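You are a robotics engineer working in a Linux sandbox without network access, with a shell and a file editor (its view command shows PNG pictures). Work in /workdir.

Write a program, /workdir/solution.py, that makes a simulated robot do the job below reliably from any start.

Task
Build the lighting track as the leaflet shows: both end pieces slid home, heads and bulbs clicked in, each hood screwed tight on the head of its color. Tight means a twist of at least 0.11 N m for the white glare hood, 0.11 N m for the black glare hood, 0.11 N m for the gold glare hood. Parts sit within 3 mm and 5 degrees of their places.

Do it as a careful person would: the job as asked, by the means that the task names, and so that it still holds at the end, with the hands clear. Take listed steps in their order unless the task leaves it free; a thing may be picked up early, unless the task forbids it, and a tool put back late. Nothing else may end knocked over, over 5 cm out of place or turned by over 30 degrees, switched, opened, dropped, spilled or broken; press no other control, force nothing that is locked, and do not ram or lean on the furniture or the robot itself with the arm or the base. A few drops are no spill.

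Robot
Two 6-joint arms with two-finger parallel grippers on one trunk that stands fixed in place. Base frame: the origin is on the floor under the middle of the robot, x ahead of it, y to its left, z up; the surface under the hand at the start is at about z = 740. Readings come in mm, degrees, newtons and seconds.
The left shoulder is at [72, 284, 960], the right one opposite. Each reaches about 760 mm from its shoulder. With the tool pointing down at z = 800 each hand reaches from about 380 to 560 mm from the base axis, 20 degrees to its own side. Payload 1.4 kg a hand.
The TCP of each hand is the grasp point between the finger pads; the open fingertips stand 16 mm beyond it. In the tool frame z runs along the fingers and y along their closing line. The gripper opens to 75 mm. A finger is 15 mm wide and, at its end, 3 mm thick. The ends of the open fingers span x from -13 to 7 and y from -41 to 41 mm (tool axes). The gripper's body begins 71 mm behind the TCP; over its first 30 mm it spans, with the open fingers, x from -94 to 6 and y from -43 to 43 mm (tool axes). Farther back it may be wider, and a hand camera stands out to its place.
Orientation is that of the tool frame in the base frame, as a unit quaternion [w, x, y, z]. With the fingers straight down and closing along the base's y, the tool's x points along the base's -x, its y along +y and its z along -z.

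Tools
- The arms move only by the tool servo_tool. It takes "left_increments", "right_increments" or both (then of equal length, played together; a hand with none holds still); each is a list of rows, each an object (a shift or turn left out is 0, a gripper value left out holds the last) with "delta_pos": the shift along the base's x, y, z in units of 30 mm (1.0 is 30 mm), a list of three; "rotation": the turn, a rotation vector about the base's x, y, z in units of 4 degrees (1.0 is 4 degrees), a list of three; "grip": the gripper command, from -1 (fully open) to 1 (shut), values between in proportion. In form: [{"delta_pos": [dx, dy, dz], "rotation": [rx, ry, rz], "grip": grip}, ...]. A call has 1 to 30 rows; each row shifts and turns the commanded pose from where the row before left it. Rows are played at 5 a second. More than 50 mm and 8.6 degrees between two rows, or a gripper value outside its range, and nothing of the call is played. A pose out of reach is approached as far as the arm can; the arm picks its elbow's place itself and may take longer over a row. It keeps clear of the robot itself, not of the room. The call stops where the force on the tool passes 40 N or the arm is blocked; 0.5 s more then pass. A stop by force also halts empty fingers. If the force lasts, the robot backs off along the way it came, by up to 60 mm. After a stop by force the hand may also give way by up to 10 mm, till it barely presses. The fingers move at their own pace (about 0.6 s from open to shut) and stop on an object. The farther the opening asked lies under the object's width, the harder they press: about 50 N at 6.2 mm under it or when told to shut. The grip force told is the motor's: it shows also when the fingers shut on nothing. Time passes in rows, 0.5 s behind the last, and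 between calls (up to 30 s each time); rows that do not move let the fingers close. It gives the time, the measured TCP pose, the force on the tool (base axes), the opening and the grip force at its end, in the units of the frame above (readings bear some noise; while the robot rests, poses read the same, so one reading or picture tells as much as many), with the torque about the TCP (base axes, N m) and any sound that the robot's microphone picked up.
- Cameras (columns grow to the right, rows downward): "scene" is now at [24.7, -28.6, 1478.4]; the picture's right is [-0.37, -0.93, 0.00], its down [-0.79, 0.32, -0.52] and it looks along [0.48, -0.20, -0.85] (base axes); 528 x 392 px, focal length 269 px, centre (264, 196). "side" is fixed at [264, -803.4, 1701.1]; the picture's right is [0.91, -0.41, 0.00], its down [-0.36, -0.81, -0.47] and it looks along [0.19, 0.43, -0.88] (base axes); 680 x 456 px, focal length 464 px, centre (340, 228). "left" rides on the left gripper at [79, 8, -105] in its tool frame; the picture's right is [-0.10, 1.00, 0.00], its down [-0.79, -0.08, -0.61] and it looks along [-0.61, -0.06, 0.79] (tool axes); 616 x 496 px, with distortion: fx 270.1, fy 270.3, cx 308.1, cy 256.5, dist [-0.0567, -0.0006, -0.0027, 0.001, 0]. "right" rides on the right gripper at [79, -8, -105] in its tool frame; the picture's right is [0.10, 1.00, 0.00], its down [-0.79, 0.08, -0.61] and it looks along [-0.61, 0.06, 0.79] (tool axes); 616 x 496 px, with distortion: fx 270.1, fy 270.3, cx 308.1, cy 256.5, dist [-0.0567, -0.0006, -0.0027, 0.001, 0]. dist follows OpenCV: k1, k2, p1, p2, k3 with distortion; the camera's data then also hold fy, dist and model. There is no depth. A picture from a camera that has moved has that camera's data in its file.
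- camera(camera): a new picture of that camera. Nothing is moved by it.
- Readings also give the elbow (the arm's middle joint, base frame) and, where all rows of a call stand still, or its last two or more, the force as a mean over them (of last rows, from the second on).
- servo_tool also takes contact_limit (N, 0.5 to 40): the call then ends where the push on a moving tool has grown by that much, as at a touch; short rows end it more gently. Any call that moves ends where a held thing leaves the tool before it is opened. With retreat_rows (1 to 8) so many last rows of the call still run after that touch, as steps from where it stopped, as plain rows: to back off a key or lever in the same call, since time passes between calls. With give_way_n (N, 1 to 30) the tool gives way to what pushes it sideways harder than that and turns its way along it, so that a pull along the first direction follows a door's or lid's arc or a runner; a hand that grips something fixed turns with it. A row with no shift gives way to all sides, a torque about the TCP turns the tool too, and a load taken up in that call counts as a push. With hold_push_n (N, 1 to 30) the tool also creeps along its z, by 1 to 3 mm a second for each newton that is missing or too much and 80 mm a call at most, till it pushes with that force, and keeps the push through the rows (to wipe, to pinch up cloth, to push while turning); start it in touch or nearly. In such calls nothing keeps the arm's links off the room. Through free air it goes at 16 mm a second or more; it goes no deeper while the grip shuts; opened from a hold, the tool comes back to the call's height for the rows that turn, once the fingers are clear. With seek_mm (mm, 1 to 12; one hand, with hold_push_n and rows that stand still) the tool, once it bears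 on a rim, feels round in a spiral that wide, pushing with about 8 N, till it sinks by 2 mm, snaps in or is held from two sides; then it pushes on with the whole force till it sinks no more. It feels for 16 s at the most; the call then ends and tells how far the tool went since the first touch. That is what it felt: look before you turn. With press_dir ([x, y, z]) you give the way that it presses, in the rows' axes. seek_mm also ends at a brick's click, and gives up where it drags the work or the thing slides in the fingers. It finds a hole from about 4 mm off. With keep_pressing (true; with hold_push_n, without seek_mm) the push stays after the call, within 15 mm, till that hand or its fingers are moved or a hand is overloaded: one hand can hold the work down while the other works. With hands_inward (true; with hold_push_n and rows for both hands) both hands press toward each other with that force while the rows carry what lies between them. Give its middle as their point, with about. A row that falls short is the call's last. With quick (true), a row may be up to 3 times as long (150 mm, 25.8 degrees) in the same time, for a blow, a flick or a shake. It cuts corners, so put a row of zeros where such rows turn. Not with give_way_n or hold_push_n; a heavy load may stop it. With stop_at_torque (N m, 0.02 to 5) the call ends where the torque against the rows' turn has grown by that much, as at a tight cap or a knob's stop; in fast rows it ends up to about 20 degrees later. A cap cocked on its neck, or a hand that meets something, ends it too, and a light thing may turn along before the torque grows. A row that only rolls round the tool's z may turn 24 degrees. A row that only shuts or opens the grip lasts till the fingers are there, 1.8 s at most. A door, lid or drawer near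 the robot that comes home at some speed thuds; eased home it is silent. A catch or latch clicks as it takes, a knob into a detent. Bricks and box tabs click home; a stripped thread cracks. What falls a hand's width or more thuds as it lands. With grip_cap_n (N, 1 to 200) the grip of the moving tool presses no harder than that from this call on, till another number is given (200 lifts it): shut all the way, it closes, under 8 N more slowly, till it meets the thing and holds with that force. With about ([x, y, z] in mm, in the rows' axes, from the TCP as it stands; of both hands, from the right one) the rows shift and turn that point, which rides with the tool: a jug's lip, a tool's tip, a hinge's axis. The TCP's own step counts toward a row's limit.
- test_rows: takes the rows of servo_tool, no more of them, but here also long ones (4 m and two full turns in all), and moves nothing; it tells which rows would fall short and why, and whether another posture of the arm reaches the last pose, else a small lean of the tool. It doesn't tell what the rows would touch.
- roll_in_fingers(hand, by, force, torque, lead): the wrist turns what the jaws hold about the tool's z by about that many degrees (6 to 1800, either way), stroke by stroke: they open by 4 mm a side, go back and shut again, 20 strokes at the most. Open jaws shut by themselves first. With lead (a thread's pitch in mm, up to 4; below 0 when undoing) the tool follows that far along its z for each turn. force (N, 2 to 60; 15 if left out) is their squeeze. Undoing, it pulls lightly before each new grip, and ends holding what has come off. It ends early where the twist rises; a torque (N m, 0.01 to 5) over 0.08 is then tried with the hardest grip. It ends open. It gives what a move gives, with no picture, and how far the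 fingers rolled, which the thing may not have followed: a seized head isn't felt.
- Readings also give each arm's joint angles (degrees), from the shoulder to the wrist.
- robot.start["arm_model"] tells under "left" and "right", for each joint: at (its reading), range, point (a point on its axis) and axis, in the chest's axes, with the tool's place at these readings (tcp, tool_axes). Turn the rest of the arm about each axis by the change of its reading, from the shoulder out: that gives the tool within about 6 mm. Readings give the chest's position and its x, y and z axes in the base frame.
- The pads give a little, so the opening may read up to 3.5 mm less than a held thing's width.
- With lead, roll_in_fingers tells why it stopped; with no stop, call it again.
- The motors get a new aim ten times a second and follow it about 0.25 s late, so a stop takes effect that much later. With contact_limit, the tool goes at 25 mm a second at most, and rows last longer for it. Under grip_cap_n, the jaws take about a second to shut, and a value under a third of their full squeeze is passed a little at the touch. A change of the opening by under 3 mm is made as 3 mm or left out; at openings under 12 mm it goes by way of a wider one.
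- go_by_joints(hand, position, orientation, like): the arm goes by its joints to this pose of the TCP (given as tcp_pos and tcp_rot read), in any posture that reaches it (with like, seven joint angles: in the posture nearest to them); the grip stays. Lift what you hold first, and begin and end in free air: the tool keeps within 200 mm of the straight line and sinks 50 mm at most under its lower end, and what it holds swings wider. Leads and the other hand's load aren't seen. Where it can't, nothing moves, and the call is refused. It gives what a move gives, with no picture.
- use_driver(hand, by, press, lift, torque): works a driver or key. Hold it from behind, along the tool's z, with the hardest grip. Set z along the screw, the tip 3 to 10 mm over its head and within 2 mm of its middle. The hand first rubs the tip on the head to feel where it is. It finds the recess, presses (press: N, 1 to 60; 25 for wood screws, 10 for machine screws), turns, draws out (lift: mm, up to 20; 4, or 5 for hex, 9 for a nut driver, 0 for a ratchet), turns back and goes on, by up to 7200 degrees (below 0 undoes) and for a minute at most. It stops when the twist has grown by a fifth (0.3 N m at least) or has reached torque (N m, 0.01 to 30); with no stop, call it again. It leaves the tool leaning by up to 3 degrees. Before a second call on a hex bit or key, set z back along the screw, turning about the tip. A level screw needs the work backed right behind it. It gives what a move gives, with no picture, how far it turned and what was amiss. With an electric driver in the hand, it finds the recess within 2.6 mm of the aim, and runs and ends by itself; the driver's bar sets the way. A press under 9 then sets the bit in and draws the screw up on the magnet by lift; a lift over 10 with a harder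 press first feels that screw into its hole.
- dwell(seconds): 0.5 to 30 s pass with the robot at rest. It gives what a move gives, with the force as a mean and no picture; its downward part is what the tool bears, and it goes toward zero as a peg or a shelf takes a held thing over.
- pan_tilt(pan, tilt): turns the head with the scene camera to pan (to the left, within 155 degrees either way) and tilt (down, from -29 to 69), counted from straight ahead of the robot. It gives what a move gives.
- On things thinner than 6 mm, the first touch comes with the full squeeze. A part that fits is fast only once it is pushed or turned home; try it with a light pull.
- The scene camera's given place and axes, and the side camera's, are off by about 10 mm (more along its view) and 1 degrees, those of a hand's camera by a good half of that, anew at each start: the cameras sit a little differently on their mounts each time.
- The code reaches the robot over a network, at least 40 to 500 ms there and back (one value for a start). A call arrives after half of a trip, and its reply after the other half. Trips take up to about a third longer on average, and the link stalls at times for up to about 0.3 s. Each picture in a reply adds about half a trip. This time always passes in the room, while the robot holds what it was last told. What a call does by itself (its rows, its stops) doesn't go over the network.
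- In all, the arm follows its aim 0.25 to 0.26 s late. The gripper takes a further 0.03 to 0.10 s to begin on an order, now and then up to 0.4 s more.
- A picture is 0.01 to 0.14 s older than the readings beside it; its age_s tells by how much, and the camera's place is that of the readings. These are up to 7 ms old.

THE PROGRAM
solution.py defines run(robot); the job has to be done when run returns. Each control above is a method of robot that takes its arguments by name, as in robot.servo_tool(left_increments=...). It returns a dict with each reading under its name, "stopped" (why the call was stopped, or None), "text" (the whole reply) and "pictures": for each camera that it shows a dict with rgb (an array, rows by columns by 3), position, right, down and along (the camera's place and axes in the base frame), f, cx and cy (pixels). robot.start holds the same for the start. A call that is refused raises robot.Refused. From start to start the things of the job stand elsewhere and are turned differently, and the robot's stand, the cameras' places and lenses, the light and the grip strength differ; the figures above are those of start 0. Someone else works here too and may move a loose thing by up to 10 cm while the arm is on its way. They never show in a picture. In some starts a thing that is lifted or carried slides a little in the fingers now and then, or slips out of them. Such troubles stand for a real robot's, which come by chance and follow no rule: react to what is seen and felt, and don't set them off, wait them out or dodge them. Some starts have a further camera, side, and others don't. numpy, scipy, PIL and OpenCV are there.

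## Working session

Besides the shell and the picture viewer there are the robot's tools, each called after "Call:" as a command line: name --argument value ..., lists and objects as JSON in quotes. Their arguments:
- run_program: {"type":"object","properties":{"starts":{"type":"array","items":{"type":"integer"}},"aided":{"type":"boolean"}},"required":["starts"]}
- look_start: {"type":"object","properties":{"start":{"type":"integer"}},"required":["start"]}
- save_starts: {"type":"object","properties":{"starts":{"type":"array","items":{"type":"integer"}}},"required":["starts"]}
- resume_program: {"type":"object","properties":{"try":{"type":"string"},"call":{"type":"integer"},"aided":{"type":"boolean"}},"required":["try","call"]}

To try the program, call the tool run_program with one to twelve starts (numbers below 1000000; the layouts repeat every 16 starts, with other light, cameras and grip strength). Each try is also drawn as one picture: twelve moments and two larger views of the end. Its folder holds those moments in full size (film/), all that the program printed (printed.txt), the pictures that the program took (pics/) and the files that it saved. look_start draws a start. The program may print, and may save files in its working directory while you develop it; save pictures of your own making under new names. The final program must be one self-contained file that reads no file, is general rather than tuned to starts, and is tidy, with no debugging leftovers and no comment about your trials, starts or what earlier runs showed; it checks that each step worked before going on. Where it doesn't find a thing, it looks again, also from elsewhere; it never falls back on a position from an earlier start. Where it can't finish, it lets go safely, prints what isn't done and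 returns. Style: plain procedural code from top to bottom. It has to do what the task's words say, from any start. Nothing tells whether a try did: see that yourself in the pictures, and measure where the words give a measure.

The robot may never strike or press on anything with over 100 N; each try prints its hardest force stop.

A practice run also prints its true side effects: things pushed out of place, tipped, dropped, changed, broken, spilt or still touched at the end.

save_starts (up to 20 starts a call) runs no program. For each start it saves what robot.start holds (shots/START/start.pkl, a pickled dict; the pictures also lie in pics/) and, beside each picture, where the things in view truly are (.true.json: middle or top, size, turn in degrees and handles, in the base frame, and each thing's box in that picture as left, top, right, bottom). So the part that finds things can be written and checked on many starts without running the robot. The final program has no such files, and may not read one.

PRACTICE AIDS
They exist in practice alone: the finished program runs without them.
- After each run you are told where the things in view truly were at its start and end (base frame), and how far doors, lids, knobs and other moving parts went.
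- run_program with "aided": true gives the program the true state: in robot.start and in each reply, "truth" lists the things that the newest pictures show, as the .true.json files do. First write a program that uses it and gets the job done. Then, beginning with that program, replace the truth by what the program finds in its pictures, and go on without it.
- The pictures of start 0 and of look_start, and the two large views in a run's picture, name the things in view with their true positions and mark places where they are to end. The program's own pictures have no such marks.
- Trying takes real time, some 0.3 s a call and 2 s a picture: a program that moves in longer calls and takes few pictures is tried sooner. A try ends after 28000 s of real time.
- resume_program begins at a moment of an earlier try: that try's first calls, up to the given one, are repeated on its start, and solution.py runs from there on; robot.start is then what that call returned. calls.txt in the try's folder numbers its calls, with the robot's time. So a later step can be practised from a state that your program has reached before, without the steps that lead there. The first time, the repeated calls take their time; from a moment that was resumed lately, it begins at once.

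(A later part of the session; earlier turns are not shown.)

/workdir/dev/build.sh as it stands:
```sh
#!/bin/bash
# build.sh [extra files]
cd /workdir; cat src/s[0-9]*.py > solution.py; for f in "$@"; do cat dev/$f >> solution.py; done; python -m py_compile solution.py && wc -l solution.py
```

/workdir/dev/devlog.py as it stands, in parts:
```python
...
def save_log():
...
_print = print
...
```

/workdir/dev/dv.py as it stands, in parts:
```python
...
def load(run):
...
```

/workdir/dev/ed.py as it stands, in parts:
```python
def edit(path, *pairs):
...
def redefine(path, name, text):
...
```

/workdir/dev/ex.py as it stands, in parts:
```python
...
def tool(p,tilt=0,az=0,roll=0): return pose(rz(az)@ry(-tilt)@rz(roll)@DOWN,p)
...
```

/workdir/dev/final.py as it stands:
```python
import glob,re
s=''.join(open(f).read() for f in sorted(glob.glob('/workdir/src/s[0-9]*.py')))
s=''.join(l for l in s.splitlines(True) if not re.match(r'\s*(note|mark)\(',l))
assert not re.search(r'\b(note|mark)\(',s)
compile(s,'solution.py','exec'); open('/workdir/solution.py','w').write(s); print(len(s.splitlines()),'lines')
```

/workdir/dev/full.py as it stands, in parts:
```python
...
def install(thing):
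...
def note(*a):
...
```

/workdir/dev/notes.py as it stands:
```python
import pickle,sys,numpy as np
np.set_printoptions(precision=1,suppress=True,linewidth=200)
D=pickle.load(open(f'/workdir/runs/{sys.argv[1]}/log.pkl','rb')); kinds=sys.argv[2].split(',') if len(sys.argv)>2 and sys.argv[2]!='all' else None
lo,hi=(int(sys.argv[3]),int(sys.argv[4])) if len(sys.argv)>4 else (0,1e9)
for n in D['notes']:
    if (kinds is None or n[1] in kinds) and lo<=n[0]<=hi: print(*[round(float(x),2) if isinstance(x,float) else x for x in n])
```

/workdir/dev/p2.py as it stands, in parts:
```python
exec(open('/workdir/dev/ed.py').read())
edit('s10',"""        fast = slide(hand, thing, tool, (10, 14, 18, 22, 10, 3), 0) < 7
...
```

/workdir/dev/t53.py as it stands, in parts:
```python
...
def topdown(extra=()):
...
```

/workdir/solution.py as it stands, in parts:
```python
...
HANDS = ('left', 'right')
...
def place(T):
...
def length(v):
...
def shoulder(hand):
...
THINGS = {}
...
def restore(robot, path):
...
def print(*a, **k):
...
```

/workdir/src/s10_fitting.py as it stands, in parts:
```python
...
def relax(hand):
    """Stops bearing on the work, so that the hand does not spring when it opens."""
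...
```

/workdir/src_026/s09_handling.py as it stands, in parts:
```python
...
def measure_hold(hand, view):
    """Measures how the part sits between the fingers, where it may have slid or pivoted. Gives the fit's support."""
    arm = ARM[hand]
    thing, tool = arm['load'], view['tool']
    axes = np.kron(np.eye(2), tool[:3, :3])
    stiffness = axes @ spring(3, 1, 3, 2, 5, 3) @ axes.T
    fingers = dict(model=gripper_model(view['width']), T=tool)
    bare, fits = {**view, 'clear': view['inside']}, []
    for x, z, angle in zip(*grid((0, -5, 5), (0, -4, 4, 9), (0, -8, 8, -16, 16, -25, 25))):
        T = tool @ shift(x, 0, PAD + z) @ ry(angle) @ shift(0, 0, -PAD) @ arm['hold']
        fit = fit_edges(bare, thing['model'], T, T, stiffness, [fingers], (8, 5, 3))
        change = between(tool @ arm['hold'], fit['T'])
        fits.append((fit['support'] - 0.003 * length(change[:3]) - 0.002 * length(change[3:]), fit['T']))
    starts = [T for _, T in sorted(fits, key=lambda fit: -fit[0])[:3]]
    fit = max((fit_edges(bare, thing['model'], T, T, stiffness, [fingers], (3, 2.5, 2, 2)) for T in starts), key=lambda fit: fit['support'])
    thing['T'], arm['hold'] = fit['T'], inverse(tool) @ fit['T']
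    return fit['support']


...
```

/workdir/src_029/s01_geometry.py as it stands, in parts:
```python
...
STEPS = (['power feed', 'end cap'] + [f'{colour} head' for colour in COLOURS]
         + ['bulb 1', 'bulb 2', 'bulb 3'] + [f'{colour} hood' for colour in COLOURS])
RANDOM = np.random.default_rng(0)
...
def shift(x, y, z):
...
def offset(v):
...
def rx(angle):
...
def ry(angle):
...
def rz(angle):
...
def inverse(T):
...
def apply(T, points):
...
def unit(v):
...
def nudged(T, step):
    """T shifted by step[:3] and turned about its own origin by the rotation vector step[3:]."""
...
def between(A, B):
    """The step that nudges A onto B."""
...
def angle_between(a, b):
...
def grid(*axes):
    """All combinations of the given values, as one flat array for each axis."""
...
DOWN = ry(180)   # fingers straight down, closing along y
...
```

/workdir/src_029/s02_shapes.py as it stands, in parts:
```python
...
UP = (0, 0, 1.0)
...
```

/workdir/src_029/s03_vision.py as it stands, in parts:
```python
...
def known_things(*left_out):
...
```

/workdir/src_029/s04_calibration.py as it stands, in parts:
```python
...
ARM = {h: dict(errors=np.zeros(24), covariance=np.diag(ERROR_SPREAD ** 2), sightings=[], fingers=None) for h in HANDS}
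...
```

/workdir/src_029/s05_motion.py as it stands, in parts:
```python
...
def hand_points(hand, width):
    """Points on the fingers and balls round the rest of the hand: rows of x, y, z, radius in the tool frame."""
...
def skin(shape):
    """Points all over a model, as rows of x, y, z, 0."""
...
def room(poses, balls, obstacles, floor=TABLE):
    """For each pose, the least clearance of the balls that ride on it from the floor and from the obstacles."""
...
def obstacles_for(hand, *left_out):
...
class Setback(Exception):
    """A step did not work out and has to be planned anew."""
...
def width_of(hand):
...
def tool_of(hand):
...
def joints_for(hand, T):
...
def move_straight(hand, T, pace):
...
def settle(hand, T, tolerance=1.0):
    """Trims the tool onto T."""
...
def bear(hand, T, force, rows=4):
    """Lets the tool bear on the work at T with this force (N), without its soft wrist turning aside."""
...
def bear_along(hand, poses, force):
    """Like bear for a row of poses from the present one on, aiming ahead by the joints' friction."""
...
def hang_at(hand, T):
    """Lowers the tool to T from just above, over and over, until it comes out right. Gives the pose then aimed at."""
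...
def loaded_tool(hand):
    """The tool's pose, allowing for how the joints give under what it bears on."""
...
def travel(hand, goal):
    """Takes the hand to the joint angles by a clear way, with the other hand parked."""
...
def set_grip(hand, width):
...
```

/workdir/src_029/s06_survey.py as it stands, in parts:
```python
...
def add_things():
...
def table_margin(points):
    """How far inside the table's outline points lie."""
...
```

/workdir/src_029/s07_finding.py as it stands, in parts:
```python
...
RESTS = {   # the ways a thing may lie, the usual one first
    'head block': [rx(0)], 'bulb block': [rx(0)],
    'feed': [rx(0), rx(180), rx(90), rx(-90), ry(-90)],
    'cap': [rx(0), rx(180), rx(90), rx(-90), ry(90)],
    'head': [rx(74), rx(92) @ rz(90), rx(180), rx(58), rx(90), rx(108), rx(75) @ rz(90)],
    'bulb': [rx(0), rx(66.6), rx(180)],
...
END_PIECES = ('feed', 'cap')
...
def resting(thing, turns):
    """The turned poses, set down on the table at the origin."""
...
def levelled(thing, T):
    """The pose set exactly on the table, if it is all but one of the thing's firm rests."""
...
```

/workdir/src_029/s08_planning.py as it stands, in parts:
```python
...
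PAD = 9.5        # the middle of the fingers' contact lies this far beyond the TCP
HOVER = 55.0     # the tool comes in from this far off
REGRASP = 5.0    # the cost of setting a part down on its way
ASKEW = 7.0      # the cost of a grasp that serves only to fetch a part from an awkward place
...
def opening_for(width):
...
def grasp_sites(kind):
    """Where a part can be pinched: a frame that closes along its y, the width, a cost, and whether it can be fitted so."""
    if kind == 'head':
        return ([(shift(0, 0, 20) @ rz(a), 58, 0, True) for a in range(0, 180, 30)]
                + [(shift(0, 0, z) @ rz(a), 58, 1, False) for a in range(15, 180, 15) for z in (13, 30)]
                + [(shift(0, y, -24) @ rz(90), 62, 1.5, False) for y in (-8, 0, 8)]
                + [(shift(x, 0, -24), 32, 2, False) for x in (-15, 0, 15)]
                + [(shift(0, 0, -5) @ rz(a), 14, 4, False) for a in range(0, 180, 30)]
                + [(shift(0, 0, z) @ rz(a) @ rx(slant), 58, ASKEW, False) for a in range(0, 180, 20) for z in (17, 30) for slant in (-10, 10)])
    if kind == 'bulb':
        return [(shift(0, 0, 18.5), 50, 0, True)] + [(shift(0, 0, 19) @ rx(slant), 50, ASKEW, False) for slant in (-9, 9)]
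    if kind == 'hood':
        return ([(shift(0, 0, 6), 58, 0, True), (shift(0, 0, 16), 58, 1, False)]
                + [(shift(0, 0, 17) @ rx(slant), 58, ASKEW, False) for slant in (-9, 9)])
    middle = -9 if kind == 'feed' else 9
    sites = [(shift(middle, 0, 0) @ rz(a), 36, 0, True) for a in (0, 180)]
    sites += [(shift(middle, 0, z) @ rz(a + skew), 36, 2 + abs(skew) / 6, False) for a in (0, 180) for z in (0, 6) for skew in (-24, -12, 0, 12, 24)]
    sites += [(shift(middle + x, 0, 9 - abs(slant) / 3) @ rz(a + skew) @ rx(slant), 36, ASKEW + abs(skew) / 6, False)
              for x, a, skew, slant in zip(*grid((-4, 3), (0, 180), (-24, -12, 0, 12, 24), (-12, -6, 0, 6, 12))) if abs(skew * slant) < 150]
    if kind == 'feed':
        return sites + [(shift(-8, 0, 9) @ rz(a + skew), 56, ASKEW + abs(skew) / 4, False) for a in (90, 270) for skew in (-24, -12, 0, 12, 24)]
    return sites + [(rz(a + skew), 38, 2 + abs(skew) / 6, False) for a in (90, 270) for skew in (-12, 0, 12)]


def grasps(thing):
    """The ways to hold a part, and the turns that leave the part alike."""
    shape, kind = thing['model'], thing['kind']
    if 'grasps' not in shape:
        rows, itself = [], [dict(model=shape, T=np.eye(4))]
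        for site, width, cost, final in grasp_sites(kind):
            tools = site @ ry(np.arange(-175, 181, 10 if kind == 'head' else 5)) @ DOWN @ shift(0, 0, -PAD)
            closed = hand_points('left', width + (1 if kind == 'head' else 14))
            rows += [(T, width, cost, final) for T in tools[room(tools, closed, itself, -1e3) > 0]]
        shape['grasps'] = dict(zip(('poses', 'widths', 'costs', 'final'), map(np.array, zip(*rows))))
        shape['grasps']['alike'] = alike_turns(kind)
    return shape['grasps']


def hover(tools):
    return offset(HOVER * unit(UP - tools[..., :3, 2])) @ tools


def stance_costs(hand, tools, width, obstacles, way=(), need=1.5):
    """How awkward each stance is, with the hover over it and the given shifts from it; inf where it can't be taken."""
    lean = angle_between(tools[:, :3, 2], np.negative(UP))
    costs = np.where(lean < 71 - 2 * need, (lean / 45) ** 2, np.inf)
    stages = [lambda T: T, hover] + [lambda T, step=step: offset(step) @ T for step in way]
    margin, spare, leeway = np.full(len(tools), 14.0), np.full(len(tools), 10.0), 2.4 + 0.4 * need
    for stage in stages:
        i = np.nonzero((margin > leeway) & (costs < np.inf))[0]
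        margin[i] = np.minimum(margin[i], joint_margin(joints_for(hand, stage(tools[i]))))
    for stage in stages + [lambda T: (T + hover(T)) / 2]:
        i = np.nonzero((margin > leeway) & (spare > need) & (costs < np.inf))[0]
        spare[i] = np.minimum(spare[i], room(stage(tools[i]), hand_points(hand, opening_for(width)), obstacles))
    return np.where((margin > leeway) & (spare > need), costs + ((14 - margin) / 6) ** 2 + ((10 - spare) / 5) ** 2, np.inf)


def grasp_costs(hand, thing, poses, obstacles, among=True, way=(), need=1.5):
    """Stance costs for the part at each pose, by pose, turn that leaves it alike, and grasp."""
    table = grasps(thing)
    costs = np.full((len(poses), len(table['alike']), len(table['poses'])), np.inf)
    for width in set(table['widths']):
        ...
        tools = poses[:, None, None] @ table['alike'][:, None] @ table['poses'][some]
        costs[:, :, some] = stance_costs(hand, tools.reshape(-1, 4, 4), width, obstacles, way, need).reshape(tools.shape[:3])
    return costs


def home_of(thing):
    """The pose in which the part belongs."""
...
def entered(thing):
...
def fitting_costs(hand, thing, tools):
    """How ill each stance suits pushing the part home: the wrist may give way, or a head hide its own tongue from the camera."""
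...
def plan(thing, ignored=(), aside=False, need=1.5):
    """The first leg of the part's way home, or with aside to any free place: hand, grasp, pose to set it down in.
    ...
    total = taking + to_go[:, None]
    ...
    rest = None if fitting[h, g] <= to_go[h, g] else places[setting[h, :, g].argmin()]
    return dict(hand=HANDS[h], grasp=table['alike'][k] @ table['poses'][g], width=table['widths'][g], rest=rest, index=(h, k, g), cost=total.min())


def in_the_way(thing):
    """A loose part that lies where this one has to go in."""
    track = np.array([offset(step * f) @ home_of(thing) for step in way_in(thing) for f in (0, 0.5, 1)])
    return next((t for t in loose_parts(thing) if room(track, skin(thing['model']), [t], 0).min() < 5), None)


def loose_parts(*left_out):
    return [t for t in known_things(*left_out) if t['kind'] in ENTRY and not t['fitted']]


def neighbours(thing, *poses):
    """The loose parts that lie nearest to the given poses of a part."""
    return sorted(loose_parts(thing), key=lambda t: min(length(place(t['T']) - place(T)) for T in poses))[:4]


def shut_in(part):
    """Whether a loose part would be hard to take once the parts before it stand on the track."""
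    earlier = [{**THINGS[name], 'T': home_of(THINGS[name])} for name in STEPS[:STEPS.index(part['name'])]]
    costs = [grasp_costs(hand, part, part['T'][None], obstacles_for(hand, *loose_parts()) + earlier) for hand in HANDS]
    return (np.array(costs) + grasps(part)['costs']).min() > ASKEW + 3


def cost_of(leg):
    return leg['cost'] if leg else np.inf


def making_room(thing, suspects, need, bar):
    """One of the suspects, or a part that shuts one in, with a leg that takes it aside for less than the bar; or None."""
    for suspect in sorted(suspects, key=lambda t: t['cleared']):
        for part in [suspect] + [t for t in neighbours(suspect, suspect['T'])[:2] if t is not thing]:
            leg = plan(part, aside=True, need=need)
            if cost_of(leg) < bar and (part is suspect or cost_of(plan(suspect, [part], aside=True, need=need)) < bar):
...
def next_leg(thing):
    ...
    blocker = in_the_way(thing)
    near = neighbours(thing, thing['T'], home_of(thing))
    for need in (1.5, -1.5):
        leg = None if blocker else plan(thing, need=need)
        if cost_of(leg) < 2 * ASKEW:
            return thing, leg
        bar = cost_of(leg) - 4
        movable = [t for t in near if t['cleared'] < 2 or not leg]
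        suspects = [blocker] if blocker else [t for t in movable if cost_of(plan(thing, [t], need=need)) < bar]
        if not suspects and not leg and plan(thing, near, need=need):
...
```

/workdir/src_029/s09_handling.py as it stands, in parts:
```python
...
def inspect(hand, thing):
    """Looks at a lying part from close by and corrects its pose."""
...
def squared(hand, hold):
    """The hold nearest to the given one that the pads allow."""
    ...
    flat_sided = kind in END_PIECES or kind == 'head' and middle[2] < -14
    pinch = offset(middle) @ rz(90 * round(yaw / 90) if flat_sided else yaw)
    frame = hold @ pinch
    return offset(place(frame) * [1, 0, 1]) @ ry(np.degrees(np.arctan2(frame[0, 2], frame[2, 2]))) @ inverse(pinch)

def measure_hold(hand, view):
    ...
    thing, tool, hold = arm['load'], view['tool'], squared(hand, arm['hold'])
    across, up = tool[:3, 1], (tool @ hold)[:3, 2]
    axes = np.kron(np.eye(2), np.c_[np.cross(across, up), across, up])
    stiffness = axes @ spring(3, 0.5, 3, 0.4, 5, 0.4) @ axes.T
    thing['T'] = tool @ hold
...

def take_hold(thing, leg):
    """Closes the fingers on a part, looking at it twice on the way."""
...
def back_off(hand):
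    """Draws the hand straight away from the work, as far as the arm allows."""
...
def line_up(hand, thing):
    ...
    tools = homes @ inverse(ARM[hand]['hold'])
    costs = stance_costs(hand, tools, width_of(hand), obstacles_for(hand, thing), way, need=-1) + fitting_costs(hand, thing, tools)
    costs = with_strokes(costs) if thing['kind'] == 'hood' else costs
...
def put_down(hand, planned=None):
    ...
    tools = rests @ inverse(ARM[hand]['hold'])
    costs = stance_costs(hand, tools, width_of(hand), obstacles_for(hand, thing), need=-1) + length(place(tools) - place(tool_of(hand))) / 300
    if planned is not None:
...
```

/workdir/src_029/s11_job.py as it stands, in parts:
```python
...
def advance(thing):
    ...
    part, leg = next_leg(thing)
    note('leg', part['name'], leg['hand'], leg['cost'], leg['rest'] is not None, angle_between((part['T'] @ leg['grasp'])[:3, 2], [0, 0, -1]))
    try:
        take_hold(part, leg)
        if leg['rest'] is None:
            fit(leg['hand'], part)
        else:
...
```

```bash
cd /workdir
export OMP_NUM_THREADS=1; cat > dev/t66.py <<'E'
exec(open('/workdir/dev/t53.py').read().split("if __name__")[0])
L={}
for s in range(16):
    f=[p for r in ('029','028','027','026') for k in (0,16,32) for p in [f'/workdir/runs/{r}_start{s+k}/ck_survey.pkl'] if os.path.exists(p)]
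    restore(None,f[0]); L[s]=f[0]; tr=place(THINGS['track']['T'])
    print(s,tr[:2].round(),' '.join(f"{n[0]}{n.split()[1][:2]}({(place(t['T'])-tr)[0]:.0f},{(place(t['T'])-tr)[1]:.0f})r{min(length((place(t['T'])-shoulder(h))[:2]) for h in HANDS):.0f}" for n,t in THINGS.items() if ' ' in n))
pickle.dump(L,open('/workdir/dev/layouts.pkl','wb'))
E
python dev/t66.py; cat runs/029_start24/fault.txt | tail -5; tail -3 runs/029_start41/fault.txt
```

```text
0 [ 441. -307.] hbl(94,271)r543 bbl(97,-135)r498 pfe(-180,202)r280 eca(142,-381)r651 whe(-82,30)r299 b1(238,41)r620 who(50,-393)r588 bhe(203,194)r613 b2(109,24)r490 bho(209,-147)r609 ghe(96,454)r501 b3(-138,-297)r390 gho(-182,-404)r457
1 [516. -74.] hbl(160,276)r624 bbl(96,-135)r560 pfe(-189,24)r366 eca(-93,57)r460 whe(-104,368)r353 b1(101,57)r625 who(50,-370)r527 bhe(152,443)r612 b2(217,-0)r710 bho(87,-489)r604 ghe(46,323)r505 b3(150,-122)r615 gho(-70,-384)r417
2 [468. -84.] hbl(101,270)r521 bbl(156,-118)r572 pfe(-88,420)r322 eca(-94,-142)r322 whe(-78,249)r356 b1(-171,-135)r251 who(204,-302)r618 bhe(62,80)r555 b2(227,-167)r636 bho(79,-352)r506 ghe(141,372)r549 b3(129,-453)r587 gho(-134,-474)r376
3 [406.  83.] hbl(96,245)r443 bbl(94,-138)r504 pfe(-153,235)r193 eca(-126,-41)r340 whe(-112,110)r257 b1(172,42)r547 who(50,-401)r396 bhe(206,194)r552 b2(214,-190)r592 bho(-129,-279)r241 ghe(181,297)r533 b3(35,-293)r391 gho(-113,-471)r249
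4 [ 442. -131.] hbl(101,270)r509 bbl(97,-135)r480 pfe(-185,179)r320 eca(-173,-342)r271 whe(65,456)r448 b1(212,178)r645 who(200,-361)r613 bhe(-7,349)r384 b2(-97,-95)r295 bho(91,-411)r532 ghe(77,91)r528 b3(-3,-380)r434 gho(88,-324)r494
5 [417. 167.] hbl(165,283)r544 bbl(96,-136)r526 pfe(-44,379)r398 eca(-50,-372)r321 whe(-76,91)r284 b1(107,58)r470 who(78,-464)r435 bhe(-24,237)r349 b2(203,24)r571 bho(216,-333)r588 ghe(232,303)r613 b3(-121,-456)r236 gho(-145,-49)r280
6 [471. -31.] hbl(103,269)r518 bbl(95,-136)r523 pfe(-82,408)r338 eca(-190,9)r355 whe(174,-22)r635 b1(157,-197)r572 who(120,-486)r573 bhe(-73,293)r340 b2(175,-293)r587 bho(-159,-261)r252 ghe(-44,493)r401 b3(-30,-524)r459 gho(-61,-340)r357
7 [466. 214.] hbl(99,272)r538 bbl(98,-134)r550 pfe(-176,141)r236 eca(-213,-303)r286 whe(72,87)r478 b1(-95,66)r312 who(189,-294)r635 bhe(12,234)r443 b2(-156,-104)r314 bho(181,-501)r587 ghe(45,442)r575 b3(95,-294)r547 gho(90,-425)r504
8 [557. -13.] hbl(98,271)r596 bbl(98,-135)r614 pfe(-177,441)r344 eca(183,-113)r702 whe(-93,178)r426 b1(-55,43)r518 who(-102,-361)r402 bhe(-98,316)r399 b2(-47,-205)r457 bho(143,39)r696 ghe(-14,270)r485 b3(217,-377)r720 gho(-42,-502)r503
9 [402. 350.] hbl(112,237)r537 bbl(96,-136)r447 pfe(89,427)r643 eca(99,-330)r522 whe(114,54)r468 b1(-110,145)r304 who(195,-187)r554 bhe(203,221)r609 b2(183,-39)r526 bho(-174,-203)r228 ghe(-99,368)r484 b3(-156,-101)r193 gho(124,-502)r490
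10 [415. 280.] hbl(99,269)r519 bbl(129,-65)r491 pfe(-192,167)r220 eca(-57,-333)r387 whe(-81,-52)r284 b1(91,87)r451 who(120,-460)r491 bhe(184,231)r580 b2(186,-50)r546 bho(198,-344)r602 ghe(-56,441)r517 b3(-198,-84)r188 gho(-72,-485)r299
11 [512.  80.] hbl(112,211)r564 bbl(97,-135)r601 pfe(-167,385)r329 eca(-177,-58)r391 whe(187,88)r653 b1(79,20)r567 who(51,-350)r504 bhe(-89,142)r371 b2(220,-295)r677 bho(198,-154)r688 ghe(-17,347)r453 b3(-123,-302)r338 gho(-45,-476)r418
12 [428. 162.] hbl(87,195)r459 bbl(97,-136)r539 pfe(-184,275)r230 eca(-119,-401)r257 whe(27,382)r465 b1(175,201)r547 who(241,-350)r619 bhe(-63,194)r310 b2(168,-52)r569 bho(191,-207)r615 ghe(-80,47)r302 b3(144,-345)r525 gho(-28,-419)r342
13 [446.  15.] hbl(102,269)r489 bbl(96,-136)r514 pfe(8,504)r451 eca(-203,-180)r227 whe(79,95)r502 b1(-129,224)r264 who(251,-279)r638 bhe(188,202)r580 b2(184,-46)r630 bho(43,-528)r479 ghe(12,405)r416 b3(180,-140)r592 gho(-157,-442)r262
14 [411. 123.] hbl(81,317)r455 bbl(97,-135)r533 pfe(155,73)r517 eca(-106,-150)r367 whe(130,507)r584 b1(-108,47)r276 who(182,-210)r574 bhe(-101,326)r292 b2(185,-86)r597 bho(129,-345)r487 ghe(155,371)r542 b3(-26,-366)r330 gho(-38,-489)r321
15 [449. 311.] hbl(120,287)r590 bbl(97,-135)r502 pfe(-214,90)r202 eca(150,-382)r586 whe(63,274)r534 b1(116,58)r510 who(200,-224)r626 bhe(-99,121)r319 b2(-133,-18)r256 bho(103,-472)r511 ghe(193,-42)r583 b3(51,-220)r487 gho(-188,-157)r248
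98 ('setback', 'Trying again: no way to take the end cap to its place.') cpu 64 mem 466
98 ('setback', 'Trying again: no way to take the end cap to its place.') cpu 67 mem 466
98 ('setback', 'Trying again: no way to take the end cap to its place.') cpu 69 mem 466
98 ('setback', 'Trying again: no way to take the end cap to its place.') cpu 72 mem 466
98 ('setback', 'Giving up: the end cap could not be fitted.') cpu 72 mem 466
719 ('ck', 'goldhood_lined', 1528.3) cpu 189 mem 525
740 ('leg', 'gold hood', 'left') cpu 190 mem 525
830 ('ck', 'goldhood_done', 1749.3) cpu 192 mem 525
```

```bash
cd /workdir; export OMP_NUM_THREADS=1; cat > dev/t67.py <<'E'
# Monte Carlo: how often a loose part has no grasp, with only the fixed things in the way
exec(open('/workdir/dev/lib.py').read())
L=pickle.load(open('/workdir/dev/layouts.pkl','rb'))
RANGE={'power feed':(20,505),'end cap':(-405,60),'gold head':(-55,510),'bulb 1':(-525,225),'gold hood':(-505,40)}
def sample_part(name,R,rmin=0):
    th=THINGS[name]; tr=place(THINGS['track']['T'])
    while True:
        p=tr*[1,1,0]+[R.uniform(-215,245),R.uniform(*RANGE[name]),0]
        rest=RESTS[th['kind']][1 if th['kind']=='bulb' and R.random()<.1 else 0]
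        T=offset(p)@resting(th,rz(R.uniform(0,360))@rest); r=min(length((p-shoulder(h))[:2]) for h in HANDS)
        if r<715 and room(T[None],skin(th['model']),known_things(th),0)[0]>4: return T,r
def cases(name,n,seed=1):
    R=np.random.default_rng(seed)
    for k in range(n):
        restore(None,L[k%16])
        for t in loose_parts(): t['T']=None
        THINGS[name]['T'],r=sample_part(name,R); yield k,r
if __name__=='__main__':
  MODELS={}
  _mm=make_model
  def make_model(kind,colour='white'):
    if (kind,colour) not in MODELS: MODELS[kind,colour]=_mm(kind,colour)
    return MODELS[kind,colour]
  for name in sys.argv[2:]:
    out=[]
    for k,r in cases(name,int(sys.argv[1])):
        th=THINGS[name]; c=[min((grasp_costs(h,th,th['T'][None],obstacles_for(h,th),need=need)[0]+grasps(th)['costs']).min() for h in HANDS) for need in (1.5,)][0]
        c2=c if c<np.inf else min((grasp_costs(h,th,th['T'][None],obstacles_for(h,th),need=-1.5)[0]+grasps(th)['costs']).min() for h in HANDS)
        out.append((r,c,c2,k))
    o=np.array(out); print(name,'hard(>9) %.3f none %.3f none even tight %.3f'%((o[:,1]>9).mean(),(o[:,1]==np.inf).mean(),(o[:,2]==np.inf).mean()),'r of none',np.sort(o[o[:,1]==np.inf,0]).round().astype(int).tolist(),flush=True)
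E
(python dev/t67.py 320 'power feed' 'end cap' 'gold hood' &  python dev/t67.py 320 'gold head' 'bulb 1'; wait)
```

```text
gold head hard(>9) 0.025 none 0.025 none even tight 0.006 r of none [657, 663, 688, 692, 700, 702, 705, 706]
power feed hard(>9) 0.081 none 0.034 none even tight 0.025 r of none [177, 638, 654, 673, 678, 686, 688, 693, 694, 697, 706]
bulb 1 hard(>9) 0.000 none 0.000 none even tight 0.000 r of none []
end cap hard(>9) 0.044 none 0.031 none even tight 0.019 r of none [655, 662, 687, 693, 693, 701, 703, 707, 707, 714]
gold hood hard(>9) 0.003 none 0.003 none even tight 0.000 r of none [715]
```

```bash
cd /workdir; export OMP_NUM_THREADS=1; python dev/notes.py 029_start37 leg; python dev/notes.py 028_start21 leg | head -14; cat > dev/t68.py <<'E'
exec(open('/workdir/dev/t53.py').read().split("if __name__")[0])
for f in ('029_start37/ck_survey','029_start37/ck_endcap_done','029_start37/ck_blackhead_done','028_start21/ck_survey'):
    restore(None,f'/workdir/runs/{f}.pkl'); th=THINGS['gold head']; tb=grasps(th)
    print(f,place(th['T']).round(),np.degrees(np.arctan2(th['T'][1,0],th['T'][0,0])).round(),place(THINGS['head block']['T']).round(),ARM['left']['errors'][:6].round(1))
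    for need in (1.5,-1.5):
        for obs in (obstacles_for('left',th),obstacles_for('left',*loose_parts()),obstacles_for('left',*loose_parts(),THINGS['head block'])):
            c=grasp_costs('left',th,th['T'][None],obs,need=need)[0]; print('   ',need,(c+tb['costs']).min().round(1),np.isfinite(c).sum(),end='')
    print()
restore(None,'/workdir/runs/029_start37/ck_blackhead_done.pkl'); cv2.imwrite('/workdir/pics/a.png',topdown()[100:640,0:900])
E
python dev/t68.py
```

```text
42 leg black head left 5.07 True 11.91
58 leg power feed left 0.98 False 0.0
107 leg end cap right 2.62 False 15.0
153 leg white head left 1.77 False 23.92
188 leg black head left 1.36 False 39.0
38 leg black head left 5.06 True 11.2
60 leg power feed left 0.98 False 0.0
103 leg end cap right 2.6 False 15.0
155 leg white head left 1.75 False 24.29
207 leg black head left 1.5 False 29.0
250 leg gold head left 17.08 True 59.0
258 leg gold head left 9.22 True 16.89
278 leg gold head left 1.36 False 39.0
341 leg bulb 1 left 0.03 False 0.0
381 leg bulb 2 left 0.43 False 20.0
418 leg bulb 3 right 0.52 False 20.0
455 leg white hood right 5.0 True 0.0
472 leg white hood left 0.0 False 0.0
584 leg black hood right 3.23 False 45.0
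029_start37/ck_survey [649. 470. 766.] -7.0 [582. 450. 751.] [20.4 -2.2 -6.1 -0.1 -0.4 -0.1]
    1.5 inf 0    1.5 inf 0    1.5 1.1 64    -1.5 inf 0    -1.5 inf 0    -1.5 1.1 79
029_start37/ck_endcap_done [649. 470. 766.] -7.0 [582. 450. 751.] [20.4 -2.2 -6.1 -0.1 -0.4 -0.1]
    1.5 inf 0    1.5 inf 0    1.5 1.1 64    -1.5 inf 0    -1.5 inf 0    -1.5 1.1 79
029_start37/ck_blackhead_done [649. 470. 766.] -7.0 [582. 450. 751.] [20.4 -2.2 -6.1 -0.1 -0.4 -0.1]
    1.5 inf 0    1.5 inf 0    1.5 1.1 64    -1.5 inf 0    -1.5 inf 0    -1.5 1.1 79
028_start21/ck_survey [648. 484. 766.] -10.0 [578. 463. 751.] [18.3 17.7  0.4 -0.1 -0.2 -0.3]
    1.5 inf 0    1.5 inf 0    1.5 1.1 68    -1.5 7.5 1    -1.5 7.5 1    -1.5 1.1 86
```

View /workdir/pics/a.png

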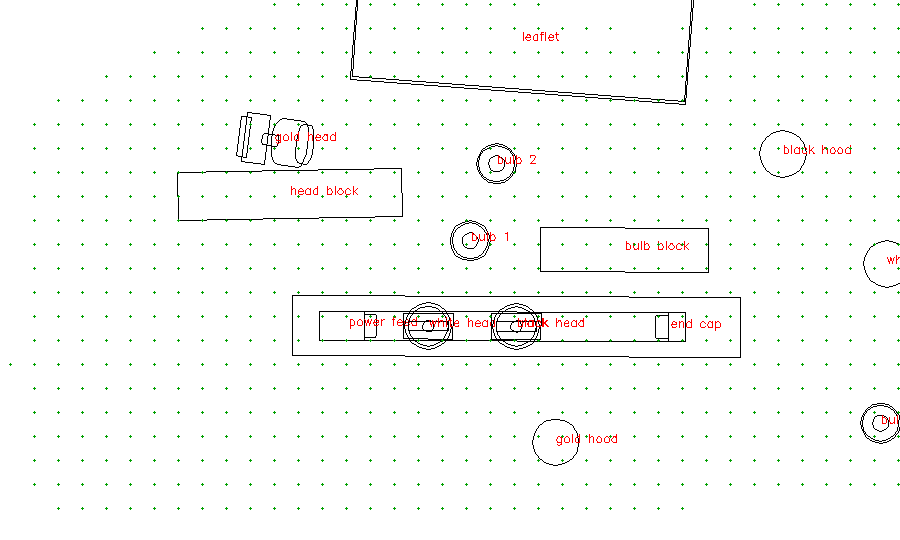

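```bash
cd /workdir; export OMP_NUM_THREADS=1; cat dev/e12.py; cat > dev/p3.py <<'E'
exec(open('/workdir/dev/ed.py').read())
edit('s08',
"""                + [(shift(0, 0, -5) @ rz(a), 14, 4, False) for a in range(0, 180, 30)]
""","""                + [(shift(0, 0, -5) @ rz(a), 14, 4, False) for a in range(0, 180, 30)]
                + [(shift(x, y, -29) @ rx(a), 31, ASKEW - 1, False) for x in (-18, 18) for y in (-3, 3) for a in (-90, 90)]
""",
"""            closed = hand_points('left', width + (1 if kind == 'head' else 14))
            rows += [(T, width, cost, final) for T in tools[room(tools, closed, itself, -1e3) > 0]]
""","""            for opening, spare in ((width + 1, 0), (opening_for(width), 2)) if kind == 'head' else ((width + 14, 0),):
                tools = tools[room(tools, hand_points('left', opening), itself, -1e3) > spare]
            rows += [(T, width, cost, final) for T in tools]
""")
redefine('s08','hover','''
def hover(tools):
    """The poses from which the tool comes in: up and back, in the plane between the fingers."""
    way, across = UP - tools[..., :3, 2], tools[..., :3, 1]
    return offset(HOVER * unit(way - across[..., 2:] * across)) @ tools
''')
edit('s09',
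"""    pinch = offset(middle) @ rz(90 * round(yaw / 90) if flat_sided else yaw)
""","""    endwise = kind == 'head' and abs(hold[1, 2]) > 0.8
    pinch = offset(middle) @ (rx(90 * np.sign(hold[1, 2])) if endwise else rz(90 * round(yaw / 90) if flat_sided else yaw))
""",
"""    across, up = tool[:3, 1], (tool @ hold)[:3, 2]
    axes = np.kron(np.eye(2), np.c_[np.cross(across, up), across, up])
""","""    axes = np.kron(np.eye(2), tool[:3, :3])
""")
E
python - <<'E'
exec(open('/workdir/dev/lib.py').read())
import collections
add_things(); print(collections.Counter(zip(grasps(THINGS['gold head'])['widths'].tolist(),grasps(THINGS['gold head'])['costs'].tolist())))
E
python dev/p3.py; python - <<'E'
exec(open('/workdir/dev/lib.py').read())
import collections
add_things(); print(collections.Counter(zip(grasps(THINGS['gold head'])['widths'].tolist(),grasps(THINGS['gold head'])['costs'].tolist())))
E
python dev/t68.py;  python dev/t67.py 480 'gold head'
```

```text
def run(robot):
    X = restore(robot, '/workdir/runs/020_start10/ck_whitehood.pkl'); hand = X['hand']
    try:
        for name in ('bulb 1', 'bulb 2', 'bulb 3'): THINGS[name]['T'] = home_of(THINGS[name])
        fit(hand, THINGS['white hood'])
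        for name in STEPS[-3:]: install(THINGS[name])
        clear_hands()
    finally:
        save_log()
Counter({(58, 1.0): 633, (58, 0.0): 190, (62, 1.5): 104, (32, 2.0): 70})
Counter({(58, 1.0): 629, (58, 0.0): 189, (31, 6.0): 120, (62, 1.5): 102, (32, 2.0): 70})
029_start37/ck_survey [649. 470. 766.] -7.0 [582. 450. 751.] [20.4 -2.2 -6.1 -0.1 -0.4 -0.1]
    1.5 8.4 2    1.5 8.4 2    1.5 1.1 70    -1.5 8.4 8    -1.5 8.4 8    -1.5 1.1 88
029_start37/ck_endcap_done [649. 470. 766.] -7.0 [582. 450. 751.] [20.4 -2.2 -6.1 -0.1 -0.4 -0.1]
    1.5 8.4 2    1.5 8.4 2    1.5 1.1 70    -1.5 8.4 8    -1.5 8.4 8    -1.5 1.1 88
029_start37/ck_blackhead_done [649. 470. 766.] -7.0 [582. 450. 751.] [20.4 -2.2 -6.1 -0.1 -0.4 -0.1]
    1.5 8.4 2    1.5 8.4 2    1.5 1.1 70    -1.5 8.4 8    -1.5 8.4 8    -1.5 1.1 88
028_start21/ck_survey [648. 484. 766.] -10.0 [578. 463. 751.] [18.3 17.7  0.4 -0.1 -0.2 -0.3]
    1.5 8.4 2    1.5 8.4 2    1.5 1.1 70    -1.5 7.5 7    -1.5 7.5 7    -1.5 1.1 93
gold head hard(>9) 0.023 none 0.019 none even tight 0.006 r of none [663, 684, 685, 688, 692, 699, 700, 702, 705]
```

```bash
cd /workdir; export OMP_NUM_THREADS=1; cat > dev/p4.py <<'E'
exec(open('/workdir/dev/ed.py').read())
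edit('s08',
"""                + [(shift(0, 0, -5) @ rz(a), 14, 4, False) for a in range(0, 180, 30)]
                + [(shift(x, y, -29) @ rx(a), 31, ASKEW - 1, False) for x in (-18, 18) for y in (-3, 3) for a in (-90, 90)]
                + [(shift(0, 0, z) @ rz(a) @ rx(slant), 58, ASKEW, False) for a in range(0, 180, 20) for z in (17, 30) for slant in (-10, 10)])
""","""                + [(shift(x, y, -29) @ rx(a), 31, ASKEW - 1, False) for x, y, a in zip(*grid((-22, -16, 16, 22), (-5, 0, 5), (-90, 90)))]
                + [(shift(0, 0, 22) @ rz(a) @ rx(slant), 58, ASKEW + abs(slant) / 9, False) for a in range(0, 180, 15) for slant in (-18, -9, 9, 18)])
""",
"""            for opening, spare in ((width + 1, 0), (opening_for(width), 2)) if kind == 'head' else ((width + 14, 0),):
""","""            snug = kind == 'head' and cost < ASKEW
            for opening, spare in ((width + 1, 0), (opening_for(width), 2)) if snug else ((width + 14, 0),):
""")
E
python dev/p4.py; python - <<'E'
exec(open('/workdir/dev/lib.py').read())
import collections
add_things(); print(collections.Counter(zip(grasps(THINGS['gold head'])['widths'].tolist(),grasps(THINGS['gold head'])['costs'].tolist())))
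E
python dev/t68.py;  python dev/t67.py 480 'gold head'
```

```text
Counter({(58, 8.0): 752, (58, 9.0): 674, (58, 1.0): 629, (31, 6.0): 272, (58, 0.0): 189, (62, 1.5): 102, (32, 2.0): 70})
029_start37/ck_survey [649. 470. 766.] -7.0 [582. 450. 751.] [20.4 -2.2 -6.1 -0.1 -0.4 -0.1]
    1.5 8.0 13    1.5 8.0 13    1.5 1.1 173    -1.5 8.0 21    -1.5 8.0 21    -1.5 1.1 214
029_start37/ck_endcap_done [649. 470. 766.] -7.0 [582. 450. 751.] [20.4 -2.2 -6.1 -0.1 -0.4 -0.1]
    1.5 8.0 13    1.5 8.0 13    1.5 1.1 173    -1.5 8.0 21    -1.5 8.0 21    -1.5 1.1 214
029_start37/ck_blackhead_done [649. 470. 766.] -7.0 [582. 450. 751.] [20.4 -2.2 -6.1 -0.1 -0.4 -0.1]
    1.5 8.0 13    1.5 8.0 13    1.5 1.1 173    -1.5 8.0 21    -1.5 8.0 21    -1.5 1.1 214
028_start21/ck_survey [648. 484. 766.] -10.0 [578. 463. 751.] [18.3 17.7  0.4 -0.1 -0.2 -0.3]
    1.5 7.7 11    1.5 7.7 11    1.5 1.1 173    -1.5 7.5 21    -1.5 7.5 21    -1.5 1.1 220
gold head hard(>9) 0.019 none 0.006 none even tight 0.000 r of none [685, 702, 705]
```

```bash
cd /workdir; export OMP_NUM_THREADS=1; cat > dev/p5.py <<'E'
exec(open('/workdir/dev/ed.py').read())
edit('s08',
"def stance_costs(hand, tools, width, obstacles, way=(), need=1.5):","def stance_costs(hand, tools, opening, obstacles, way=(), need=1.5):",
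"hand_points(hand, opening_for(width)), obstacles))","hand_points(hand, opening), obstacles))",
"stance_costs(hand, tools.reshape(-1, 4, 4), width, obstacles, way, need).reshape(tools.shape[:3])",
"stance_costs(hand, tools.reshape(-1, 4, 4), opening_for(width), obstacles, way, need).reshape(tools.shape[:3])",
"""    return dict(hand=HANDS[h], grasp=table['alike'][k] @ table['poses'][g], width=table['widths'][g], rest=rest, index=(h, k, g), cost=total.min())
""","""    return dict(hand=HANDS[h], grasp=table['alike'][k] @ table['poses'][g], width=table['widths'][g],
                opening=opening_for(table['widths'][g]), rest=rest, cost=total.min())


def plan_drag(thing):
    \"\"\"A leg that draws an end piece over the table, under the shut fingertips, to where it is easier to take; or None.\"\"\"
    bearing, far = grid(np.arange(0, 360, 15), (20, 35, 55, 80, 110))
    steps = apply(rz(bearing), [1, 0, 0]) * far[:, None]
    ways = offset(np.multiply.outer(np.linspace(0.2, 1, 8), steps)) @ thing['T']
    spare = room(ways.reshape(-1, 4, 4), skin(thing['model']), known_things(thing), 0).reshape(8, -1).min(0)
    hand = min(HANDS, key=lambda h: length(place(thing['T']) - shoulder(h)))
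    farther = length(place(ways[-1]) - shoulder(hand)) - length(place(thing['T']) - shoulder(hand))
    steps, farther = (a[(spare > 6) & (table_margin(place(ways[-1])) > 50) & (farther < 5)] for a in (steps, farther))
    if not len(steps):
        return None
    ends = np.concatenate([nudged(thing['T'], np.c_[steps, 0 * steps + [0, 0, yaw]]) for yaw in (-12, 0, 12)])
    table = grasps(thing)
    taking = grasp_costs(hand, thing, ends, obstacles_for(hand, *loose_parts()), table['costs'] < ASKEW) + table['costs']
    worth = np.minimum(taking.min((1, 2)), 20).reshape(3, -1).mean(0) + farther / 10 + length(steps) / 25

    lean, swing, roll = RANDOM.uniform((10, -35, -120), (68, 35, 120), (3000, 3)).T
    outward = place(thing['T']) - shoulder(hand)
    tools = rz(np.degrees(np.arctan2(outward[1], outward[0])) + swing) @ ry(-lean) @ rz(roll) @ DOWN
    tips = apply(tools, np.stack(grid((-5, 6.6), (-2.6, 2.6), 16), -1))
    body = apply(thing['T'], thing['model']['solids'][0]['hull'])
    tools = offset(np.r_[body.mean(0)[:2], body[:, 2].max() + TOUCH] - tips[np.arange(len(tips)), tips[..., 2].argmin(1)]) @ tools
    best = np.argsort(worth)[:10]
    ways = [[steps[i] * share - [0, 0, TOUCH] for share in (0, 0.5, 1)] + [steps[i] + [0, 0, 25]] for i in best]
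    costs = np.array([stance_costs(hand, tools, 0, obstacles_for(hand, thing), way) for way in ways]) + worth[best, None]
    if costs.min() == np.inf:
        return None
    i, j = np.unravel_index(costs.argmin(), costs.shape)
    return dict(hand=hand, grasp=inverse(thing['T']) @ tools[j], opening=0, step=steps[best[i]], cost=costs.min())
""",
"REGRASP = 5.0 ","TOUCH = 5.0      # and from this high onto a part that it is to drag\nREGRASP = 5.0 ")
redefine('s09','take_hold','''
def reach_for(thing, leg):
    """Brings the fingers to a part, looking at it twice on the way."""
    hand = leg['hand']
    set_grip(hand, leg['opening'])
    travel(hand, joints_for(hand, hover(thing['T'] @ leg['grasp'])))
    for short in (0.45, 0):
        thing['T'] = inspect(hand, thing)
        tool = thing['T'] @ leg['grasp']
        if not entered(thing) and stance_costs(hand, tool[None], leg['opening'], obstacles_for(hand, thing), need=-3)[0] == np.inf:
            raise Setback(f'the {thing["name"]} cannot be taken as planned')
        move_straight(hand, nudged(tool, short * between(tool, hover(tool))), 9)
    settle(hand, tool, 1.5)
    if length(place(tool_of(hand)) - place(tool)) > 2.5:
        hang_at(hand, tool)
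    note('reach', between(tool, tool_of(hand)))
    if length(place(tool_of(hand)) - place(tool)) > 4:
        raise Setback(f'the fingers do not get to the {thing["name"]}')


def drag(thing, leg):
    """Draws a part over the table by bearing on it with the shut fingertips."""
    reach_for(thing, leg)
    hand, step = leg['hand'], leg['step']
    start = shift(0, 0, -TOUCH - 1) @ thing['T'] @ leg['grasp']
    bear(hand, start, [0, 0, -4])
    bear_along(hand, offset(np.linspace(0, 1, int(length(step) / 3))[:, None] * step) @ start, [0, 0, -4] + 2 * unit(step))
    note('drag', step, place(loaded_tool(hand)) - place(start))
    thing.update(T=offset((place(loaded_tool(hand)) - place(start)) * [1, 1, 0]) @ thing['T'], shunned=0.0)
    relax(hand)
    back_off(hand)
    thing['T'] = levelled(thing, inspect(hand, thing))


def take_hold(thing, leg):
    """Closes the fingers on a part."""
    reach_for(thing, leg)
    hand = leg['hand']
    hold = inverse(tool_of(hand)) @ thing['T']
    set_grip(hand, 0)
    if not -7 < width_of(hand) - leg['width'] < 4:
        set_grip(hand, leg['opening'])
        back_off(hand)
        raise Setback(f'the fingers missed the {thing["name"]}')
    ARM[hand].update(load=thing, pinch=apply(leg['grasp'], [0, 0, PAD]), span=width_of(hand))
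    ARM[hand]['hold'] = squared(hand, hold)
''')
edit('s09',"stance_costs(hand, tools, width_of(hand), obstacles_for(hand, thing), way, need=-1) + fitting_costs(hand, thing, tools)",
"stance_costs(hand, tools, opening_for(width_of(hand)), obstacles_for(hand, thing), way, need=-1)\n    costs += fitting_costs(hand, thing, tools)",
"stance_costs(hand, tools, width_of(hand), obstacles_for(hand, thing), need=-1) + length(place(tools) - place(tool_of(hand))) / 300",
"stance_costs(hand, tools, opening_for(width_of(hand)), obstacles_for(hand, thing), need=-1)\n    costs += length(place(tools) - place(tool_of(hand))) / 300")
E
python dev/p5.py; cat > dev/t69.py <<'E'
exec(open('/workdir/dev/lib.py').read())
for f,name in (('029_start24/ck_powerfeed_done','end cap'),('029_start40/ck_powerfeed_done','end cap'),('029_start41/ck_survey','power feed'),('029_start32/ck_powerfeed_done','end cap')):
    restore(None,f'/workdir/runs/{f}.pkl'); th=THINGS[name]; t0=time.time(); leg=plan_drag(th); print(f,BASE_CALLS,place(th['T']),round(time.time()-t0,1))
    if leg:
        T=th['T']@leg['grasp']; print('  ',leg['hand'],leg['step'],leg['cost'].round(1),'q',joints_for(leg['hand'],T),'lean',angle_between(T[:3,2],[0,0,-1]).round())
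        th['T']=offset(leg['step'])@th['T']; print('   then',cost_of(plan(th)),cost_of(plan(th,loose_parts(th))))
E
python dev/t69.py; python -c "
import pickle
for n in ('blackhead_done',): print(pickle.load(open(f'/workdir/runs/029_start37/ck_{n}.pkl','rb'))['call'])"
```

```text
029_start24/ck_powerfeed_done [98] [ 739.91 -126.38  753.  ] 4.1
   right [ -28.47 -106.25    0.  ] 7.1 q [ 17.69  78.14  42.41  10.37  78.76 -97.01] lean 50.0
   then inf 17.04410336264234
029_start40/ck_powerfeed_done [109] [ 745.27 -112.96  753.  ] 4.0
   right [ -28.47 -106.25    0.  ] 7.1 q [ 19.65  78.53  44.43   4.45  89.86 -90.41] lean 52.0
   then inf 17.191561253045812
029_start41/ck_survey [37] [484.56 781.55 753.  ] 7.1
   left [-77.27 -20.71   0.  ] 2.7 q [-52.22  71.25  45.41  30.46  92.27 103.37] lean 32.0
   then 16.453552294038197 16.390391554060244
029_start32/ck_powerfeed_done [130] [ 582.46 -688.    753.  ] 12.3
   right [-95.26  55.     0.  ] -4.2 q [-35.5   70.78  45.1   35.26  93.38 101.15] lean 30.0
   then 8.350191469737457 8.350191469737457
220
```

```bash
cd /workdir; export OMP_NUM_THREADS=1; cat > dev/p6.py <<'E'
exec(open('/workdir/dev/ed.py').read())
edit('s08',"def plan_drag(thing):","def plan_drag(thing, ignored=()):",
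"skin(thing['model']), known_things(thing), 0).reshape(8, -1)","skin(thing['model']), known_things(thing, *ignored), 0).reshape(8, -1)",
"stance_costs(hand, tools, 0, obstacles_for(hand, thing), way)","stance_costs(hand, tools, 0, obstacles_for(hand, thing, *ignored), way)",
"""    near = neighbours(thing, thing['T'], home_of(thing))
    for need""","""    near = neighbours(thing, thing['T'], home_of(thing))
    if thing['kind'] in END_PIECES and thing['cleared'] < 4 and not entered(thing) and shut_in(thing):
        thing['cleared'] += 1
        leg = plan_drag(thing)
        choice = (thing, leg) if leg else making_room(thing, [t for t in near if plan_drag(thing, [t])], 1.5, 3 * ASKEW)
        if choice:
            return choice
    for need""")
edit('s11',"""leg['cost'], leg['rest'] is not None,""","""leg['cost'], 'drag' if 'step' in leg else leg['rest'] is not None, leg['opening'],""",
"""    try:
        take_hold(part, leg)
""","""    if 'step' in leg:
        return drag(part, leg)
    try:
        take_hold(part, leg)
""")
E
python dev/p6.py; cat > dev/e13.py <<'E'
def run(robot):
    restore(robot, '/workdir/runs/029_start24/ck_powerfeed_done.pkl')
    try:
        for name in STEPS[1:3]: install(THINGS[name])
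    finally:
        save_log()
        for n in NOTES:
            if n[1] in ('leg', 'drag', 'reach', 'inspect', 'setback'): _print(n[0], *[np.round(x, 1) if isinstance(x, (float, np.ndarray)) else x for x in n[1:]])
E
dev/build.sh devlog.py full.py e13.py
```

```text
2431 solution.py
```

Call:
resume_program --try "029_start24" --call 98 --aided true

```text
start 24: the program ran to its end; ended at 642 s after 182 calls; force stops 0; side effects: none; picture: runs/030_start24/film.png
truly, at the start (base frame, mm): power feed middle [387.0, 462.0, 753.0], turned 83.0 degrees; end cap middle [745.0, -94.0, 753.0], turned -12.0 degrees; white track head middle [469.0, 198.0, 766.0], turned 40.0 degrees; black track head middle [465.0, 336.0, 766.0], turned -24.0 degrees; gold track head middle [546.0, 287.0, 777.0], turned 89.0 degrees; spot bulb middle [513.0, -185.0, 765.0], turned 167.0 degrees; spot bulb middle [507.0, 63.0, 765.0], turned -32.0 degrees; spot bulb middle [776.0, -358.0, 765.0], turned -143.0 degrees; white glare hood middle [458.0, -340.0, 763.0], turned 117.0 degrees; black glare hood middle [700.0, 57.0, 763.0], turned 5.0 degrees; gold glare hood middle [516.0, -477.0, 763.0], turned -146.0 degrees; head block middle [661.0, 290.0, 751.0], turned -90.0 degrees
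truly, at the end (base frame, mm): power feed middle [561.0, 230.0, 765.0], turned -90.0 degrees; end cap middle [561.0, -173.0, 765.0], turned -90.0 degrees; white track head middle [560.0, 131.0, 806.0], turned 90.0 degrees; black track head middle [465.0, 336.0, 766.0], turned -24.0 degrees; gold track head middle [374.0, -66.0, 766.0], turned -2.0 degrees; spot bulb middle [378.0, 86.0, 765.0], turned 47.0 degrees; spot bulb middle [507.0, 63.0, 765.0], turned -32.0 degrees; spot bulb middle [776.0, -358.0, 765.0], turned -143.0 degrees; white glare hood middle [458.0, -340.0, 763.0], turned 117.0 degrees; black glare hood middle [700.0, 57.0, 763.0], turned 5.0 degrees; gold glare hood middle [516.0, -477.0, 763.0], turned -146.0 degrees; head block middle [661.0, 290.0, 751.0], turned -90.0 degrees; bulb block middle [658.0, -115.0, 751.0], turned -90.0 degrees; leaflet middle [920.0, -22.0, 873.0], turned -99.0 degrees
98 leg end cap right 7.1 drag 0 49.6
104 inspect end cap 0.8 1.0 [ 0.   2.2  0.1  0.  -0.   0.8]
106 inspect end cap 0.8 0.9 [ 0.3 -0.5 -0.   0.  -0.   0.2]
113 reach [-0.3 -0.3  0.1 -0.1  0.2 -0. ]
116 drag [ -28.5 -106.3    0. ] [ -26.7 -107.    -0.1]
119 inspect end cap 0.7 1.0 [ 3.1  2.8  0.2  0.  -0.   0.2]
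119 leg bulb 2 right 5.0 True 67 0.0
122 inspect bulb 2 0.8 1.0 [-0.2  0.9  0.1  0.  -0.  -0. ]
124 inspect bulb 2 0.8 1.0 [ 0.2 -0.3  0.1  0.   0.   0. ]
125 reach [-0.7  0.9 -1.   0.1  0.  -0. ]
136 inspect bulb 2 0.8 0.9 [ 1.  -0.1  0.6 -0.  -0.   0. ]
136 leg end cap right 19.1 True 53 45.0
139 inspect end cap 0.9 0.8 [-2.3 -0.8  0.2  0.  -0.  -0.5]
141 inspect end cap 0.8 0.3 [-0.2 -0.8 -0.3  0.4 -0.7 -0. ]
158 reach [ 0.8 -0.5  1.7  0.  -0.3 -0.1]
168 inspect end cap 0.6 0.9 [ 2.9  3.   0.3  0.   0.  -2. ]
168 leg end cap right 1.0 False 53 0.0
171 inspect end cap 0.8 1.0 [-1.6  3.4  0.2  0.  -0.  -7.3]
173 inspect end cap 0.9 1.0 [-0.1 -0.7  0.2  0.  -0.  -1.6]
176 reach [-0.9 -0.4 -0.7 -0.4  0.1 -0.2]
226 leg white head left 6.0 False 75.0 9.0
230 inspect white head 1.0 1.0 [ 0.5 -0.7  0.9  0.   0.  -0.4]
232 inspect white head 0.9 1.0 [0.2 1.  1.3 0.1 0.4 0. ]
235 reach [ 0.1 -0.2  1.   0.1  0.  -0.1]
```

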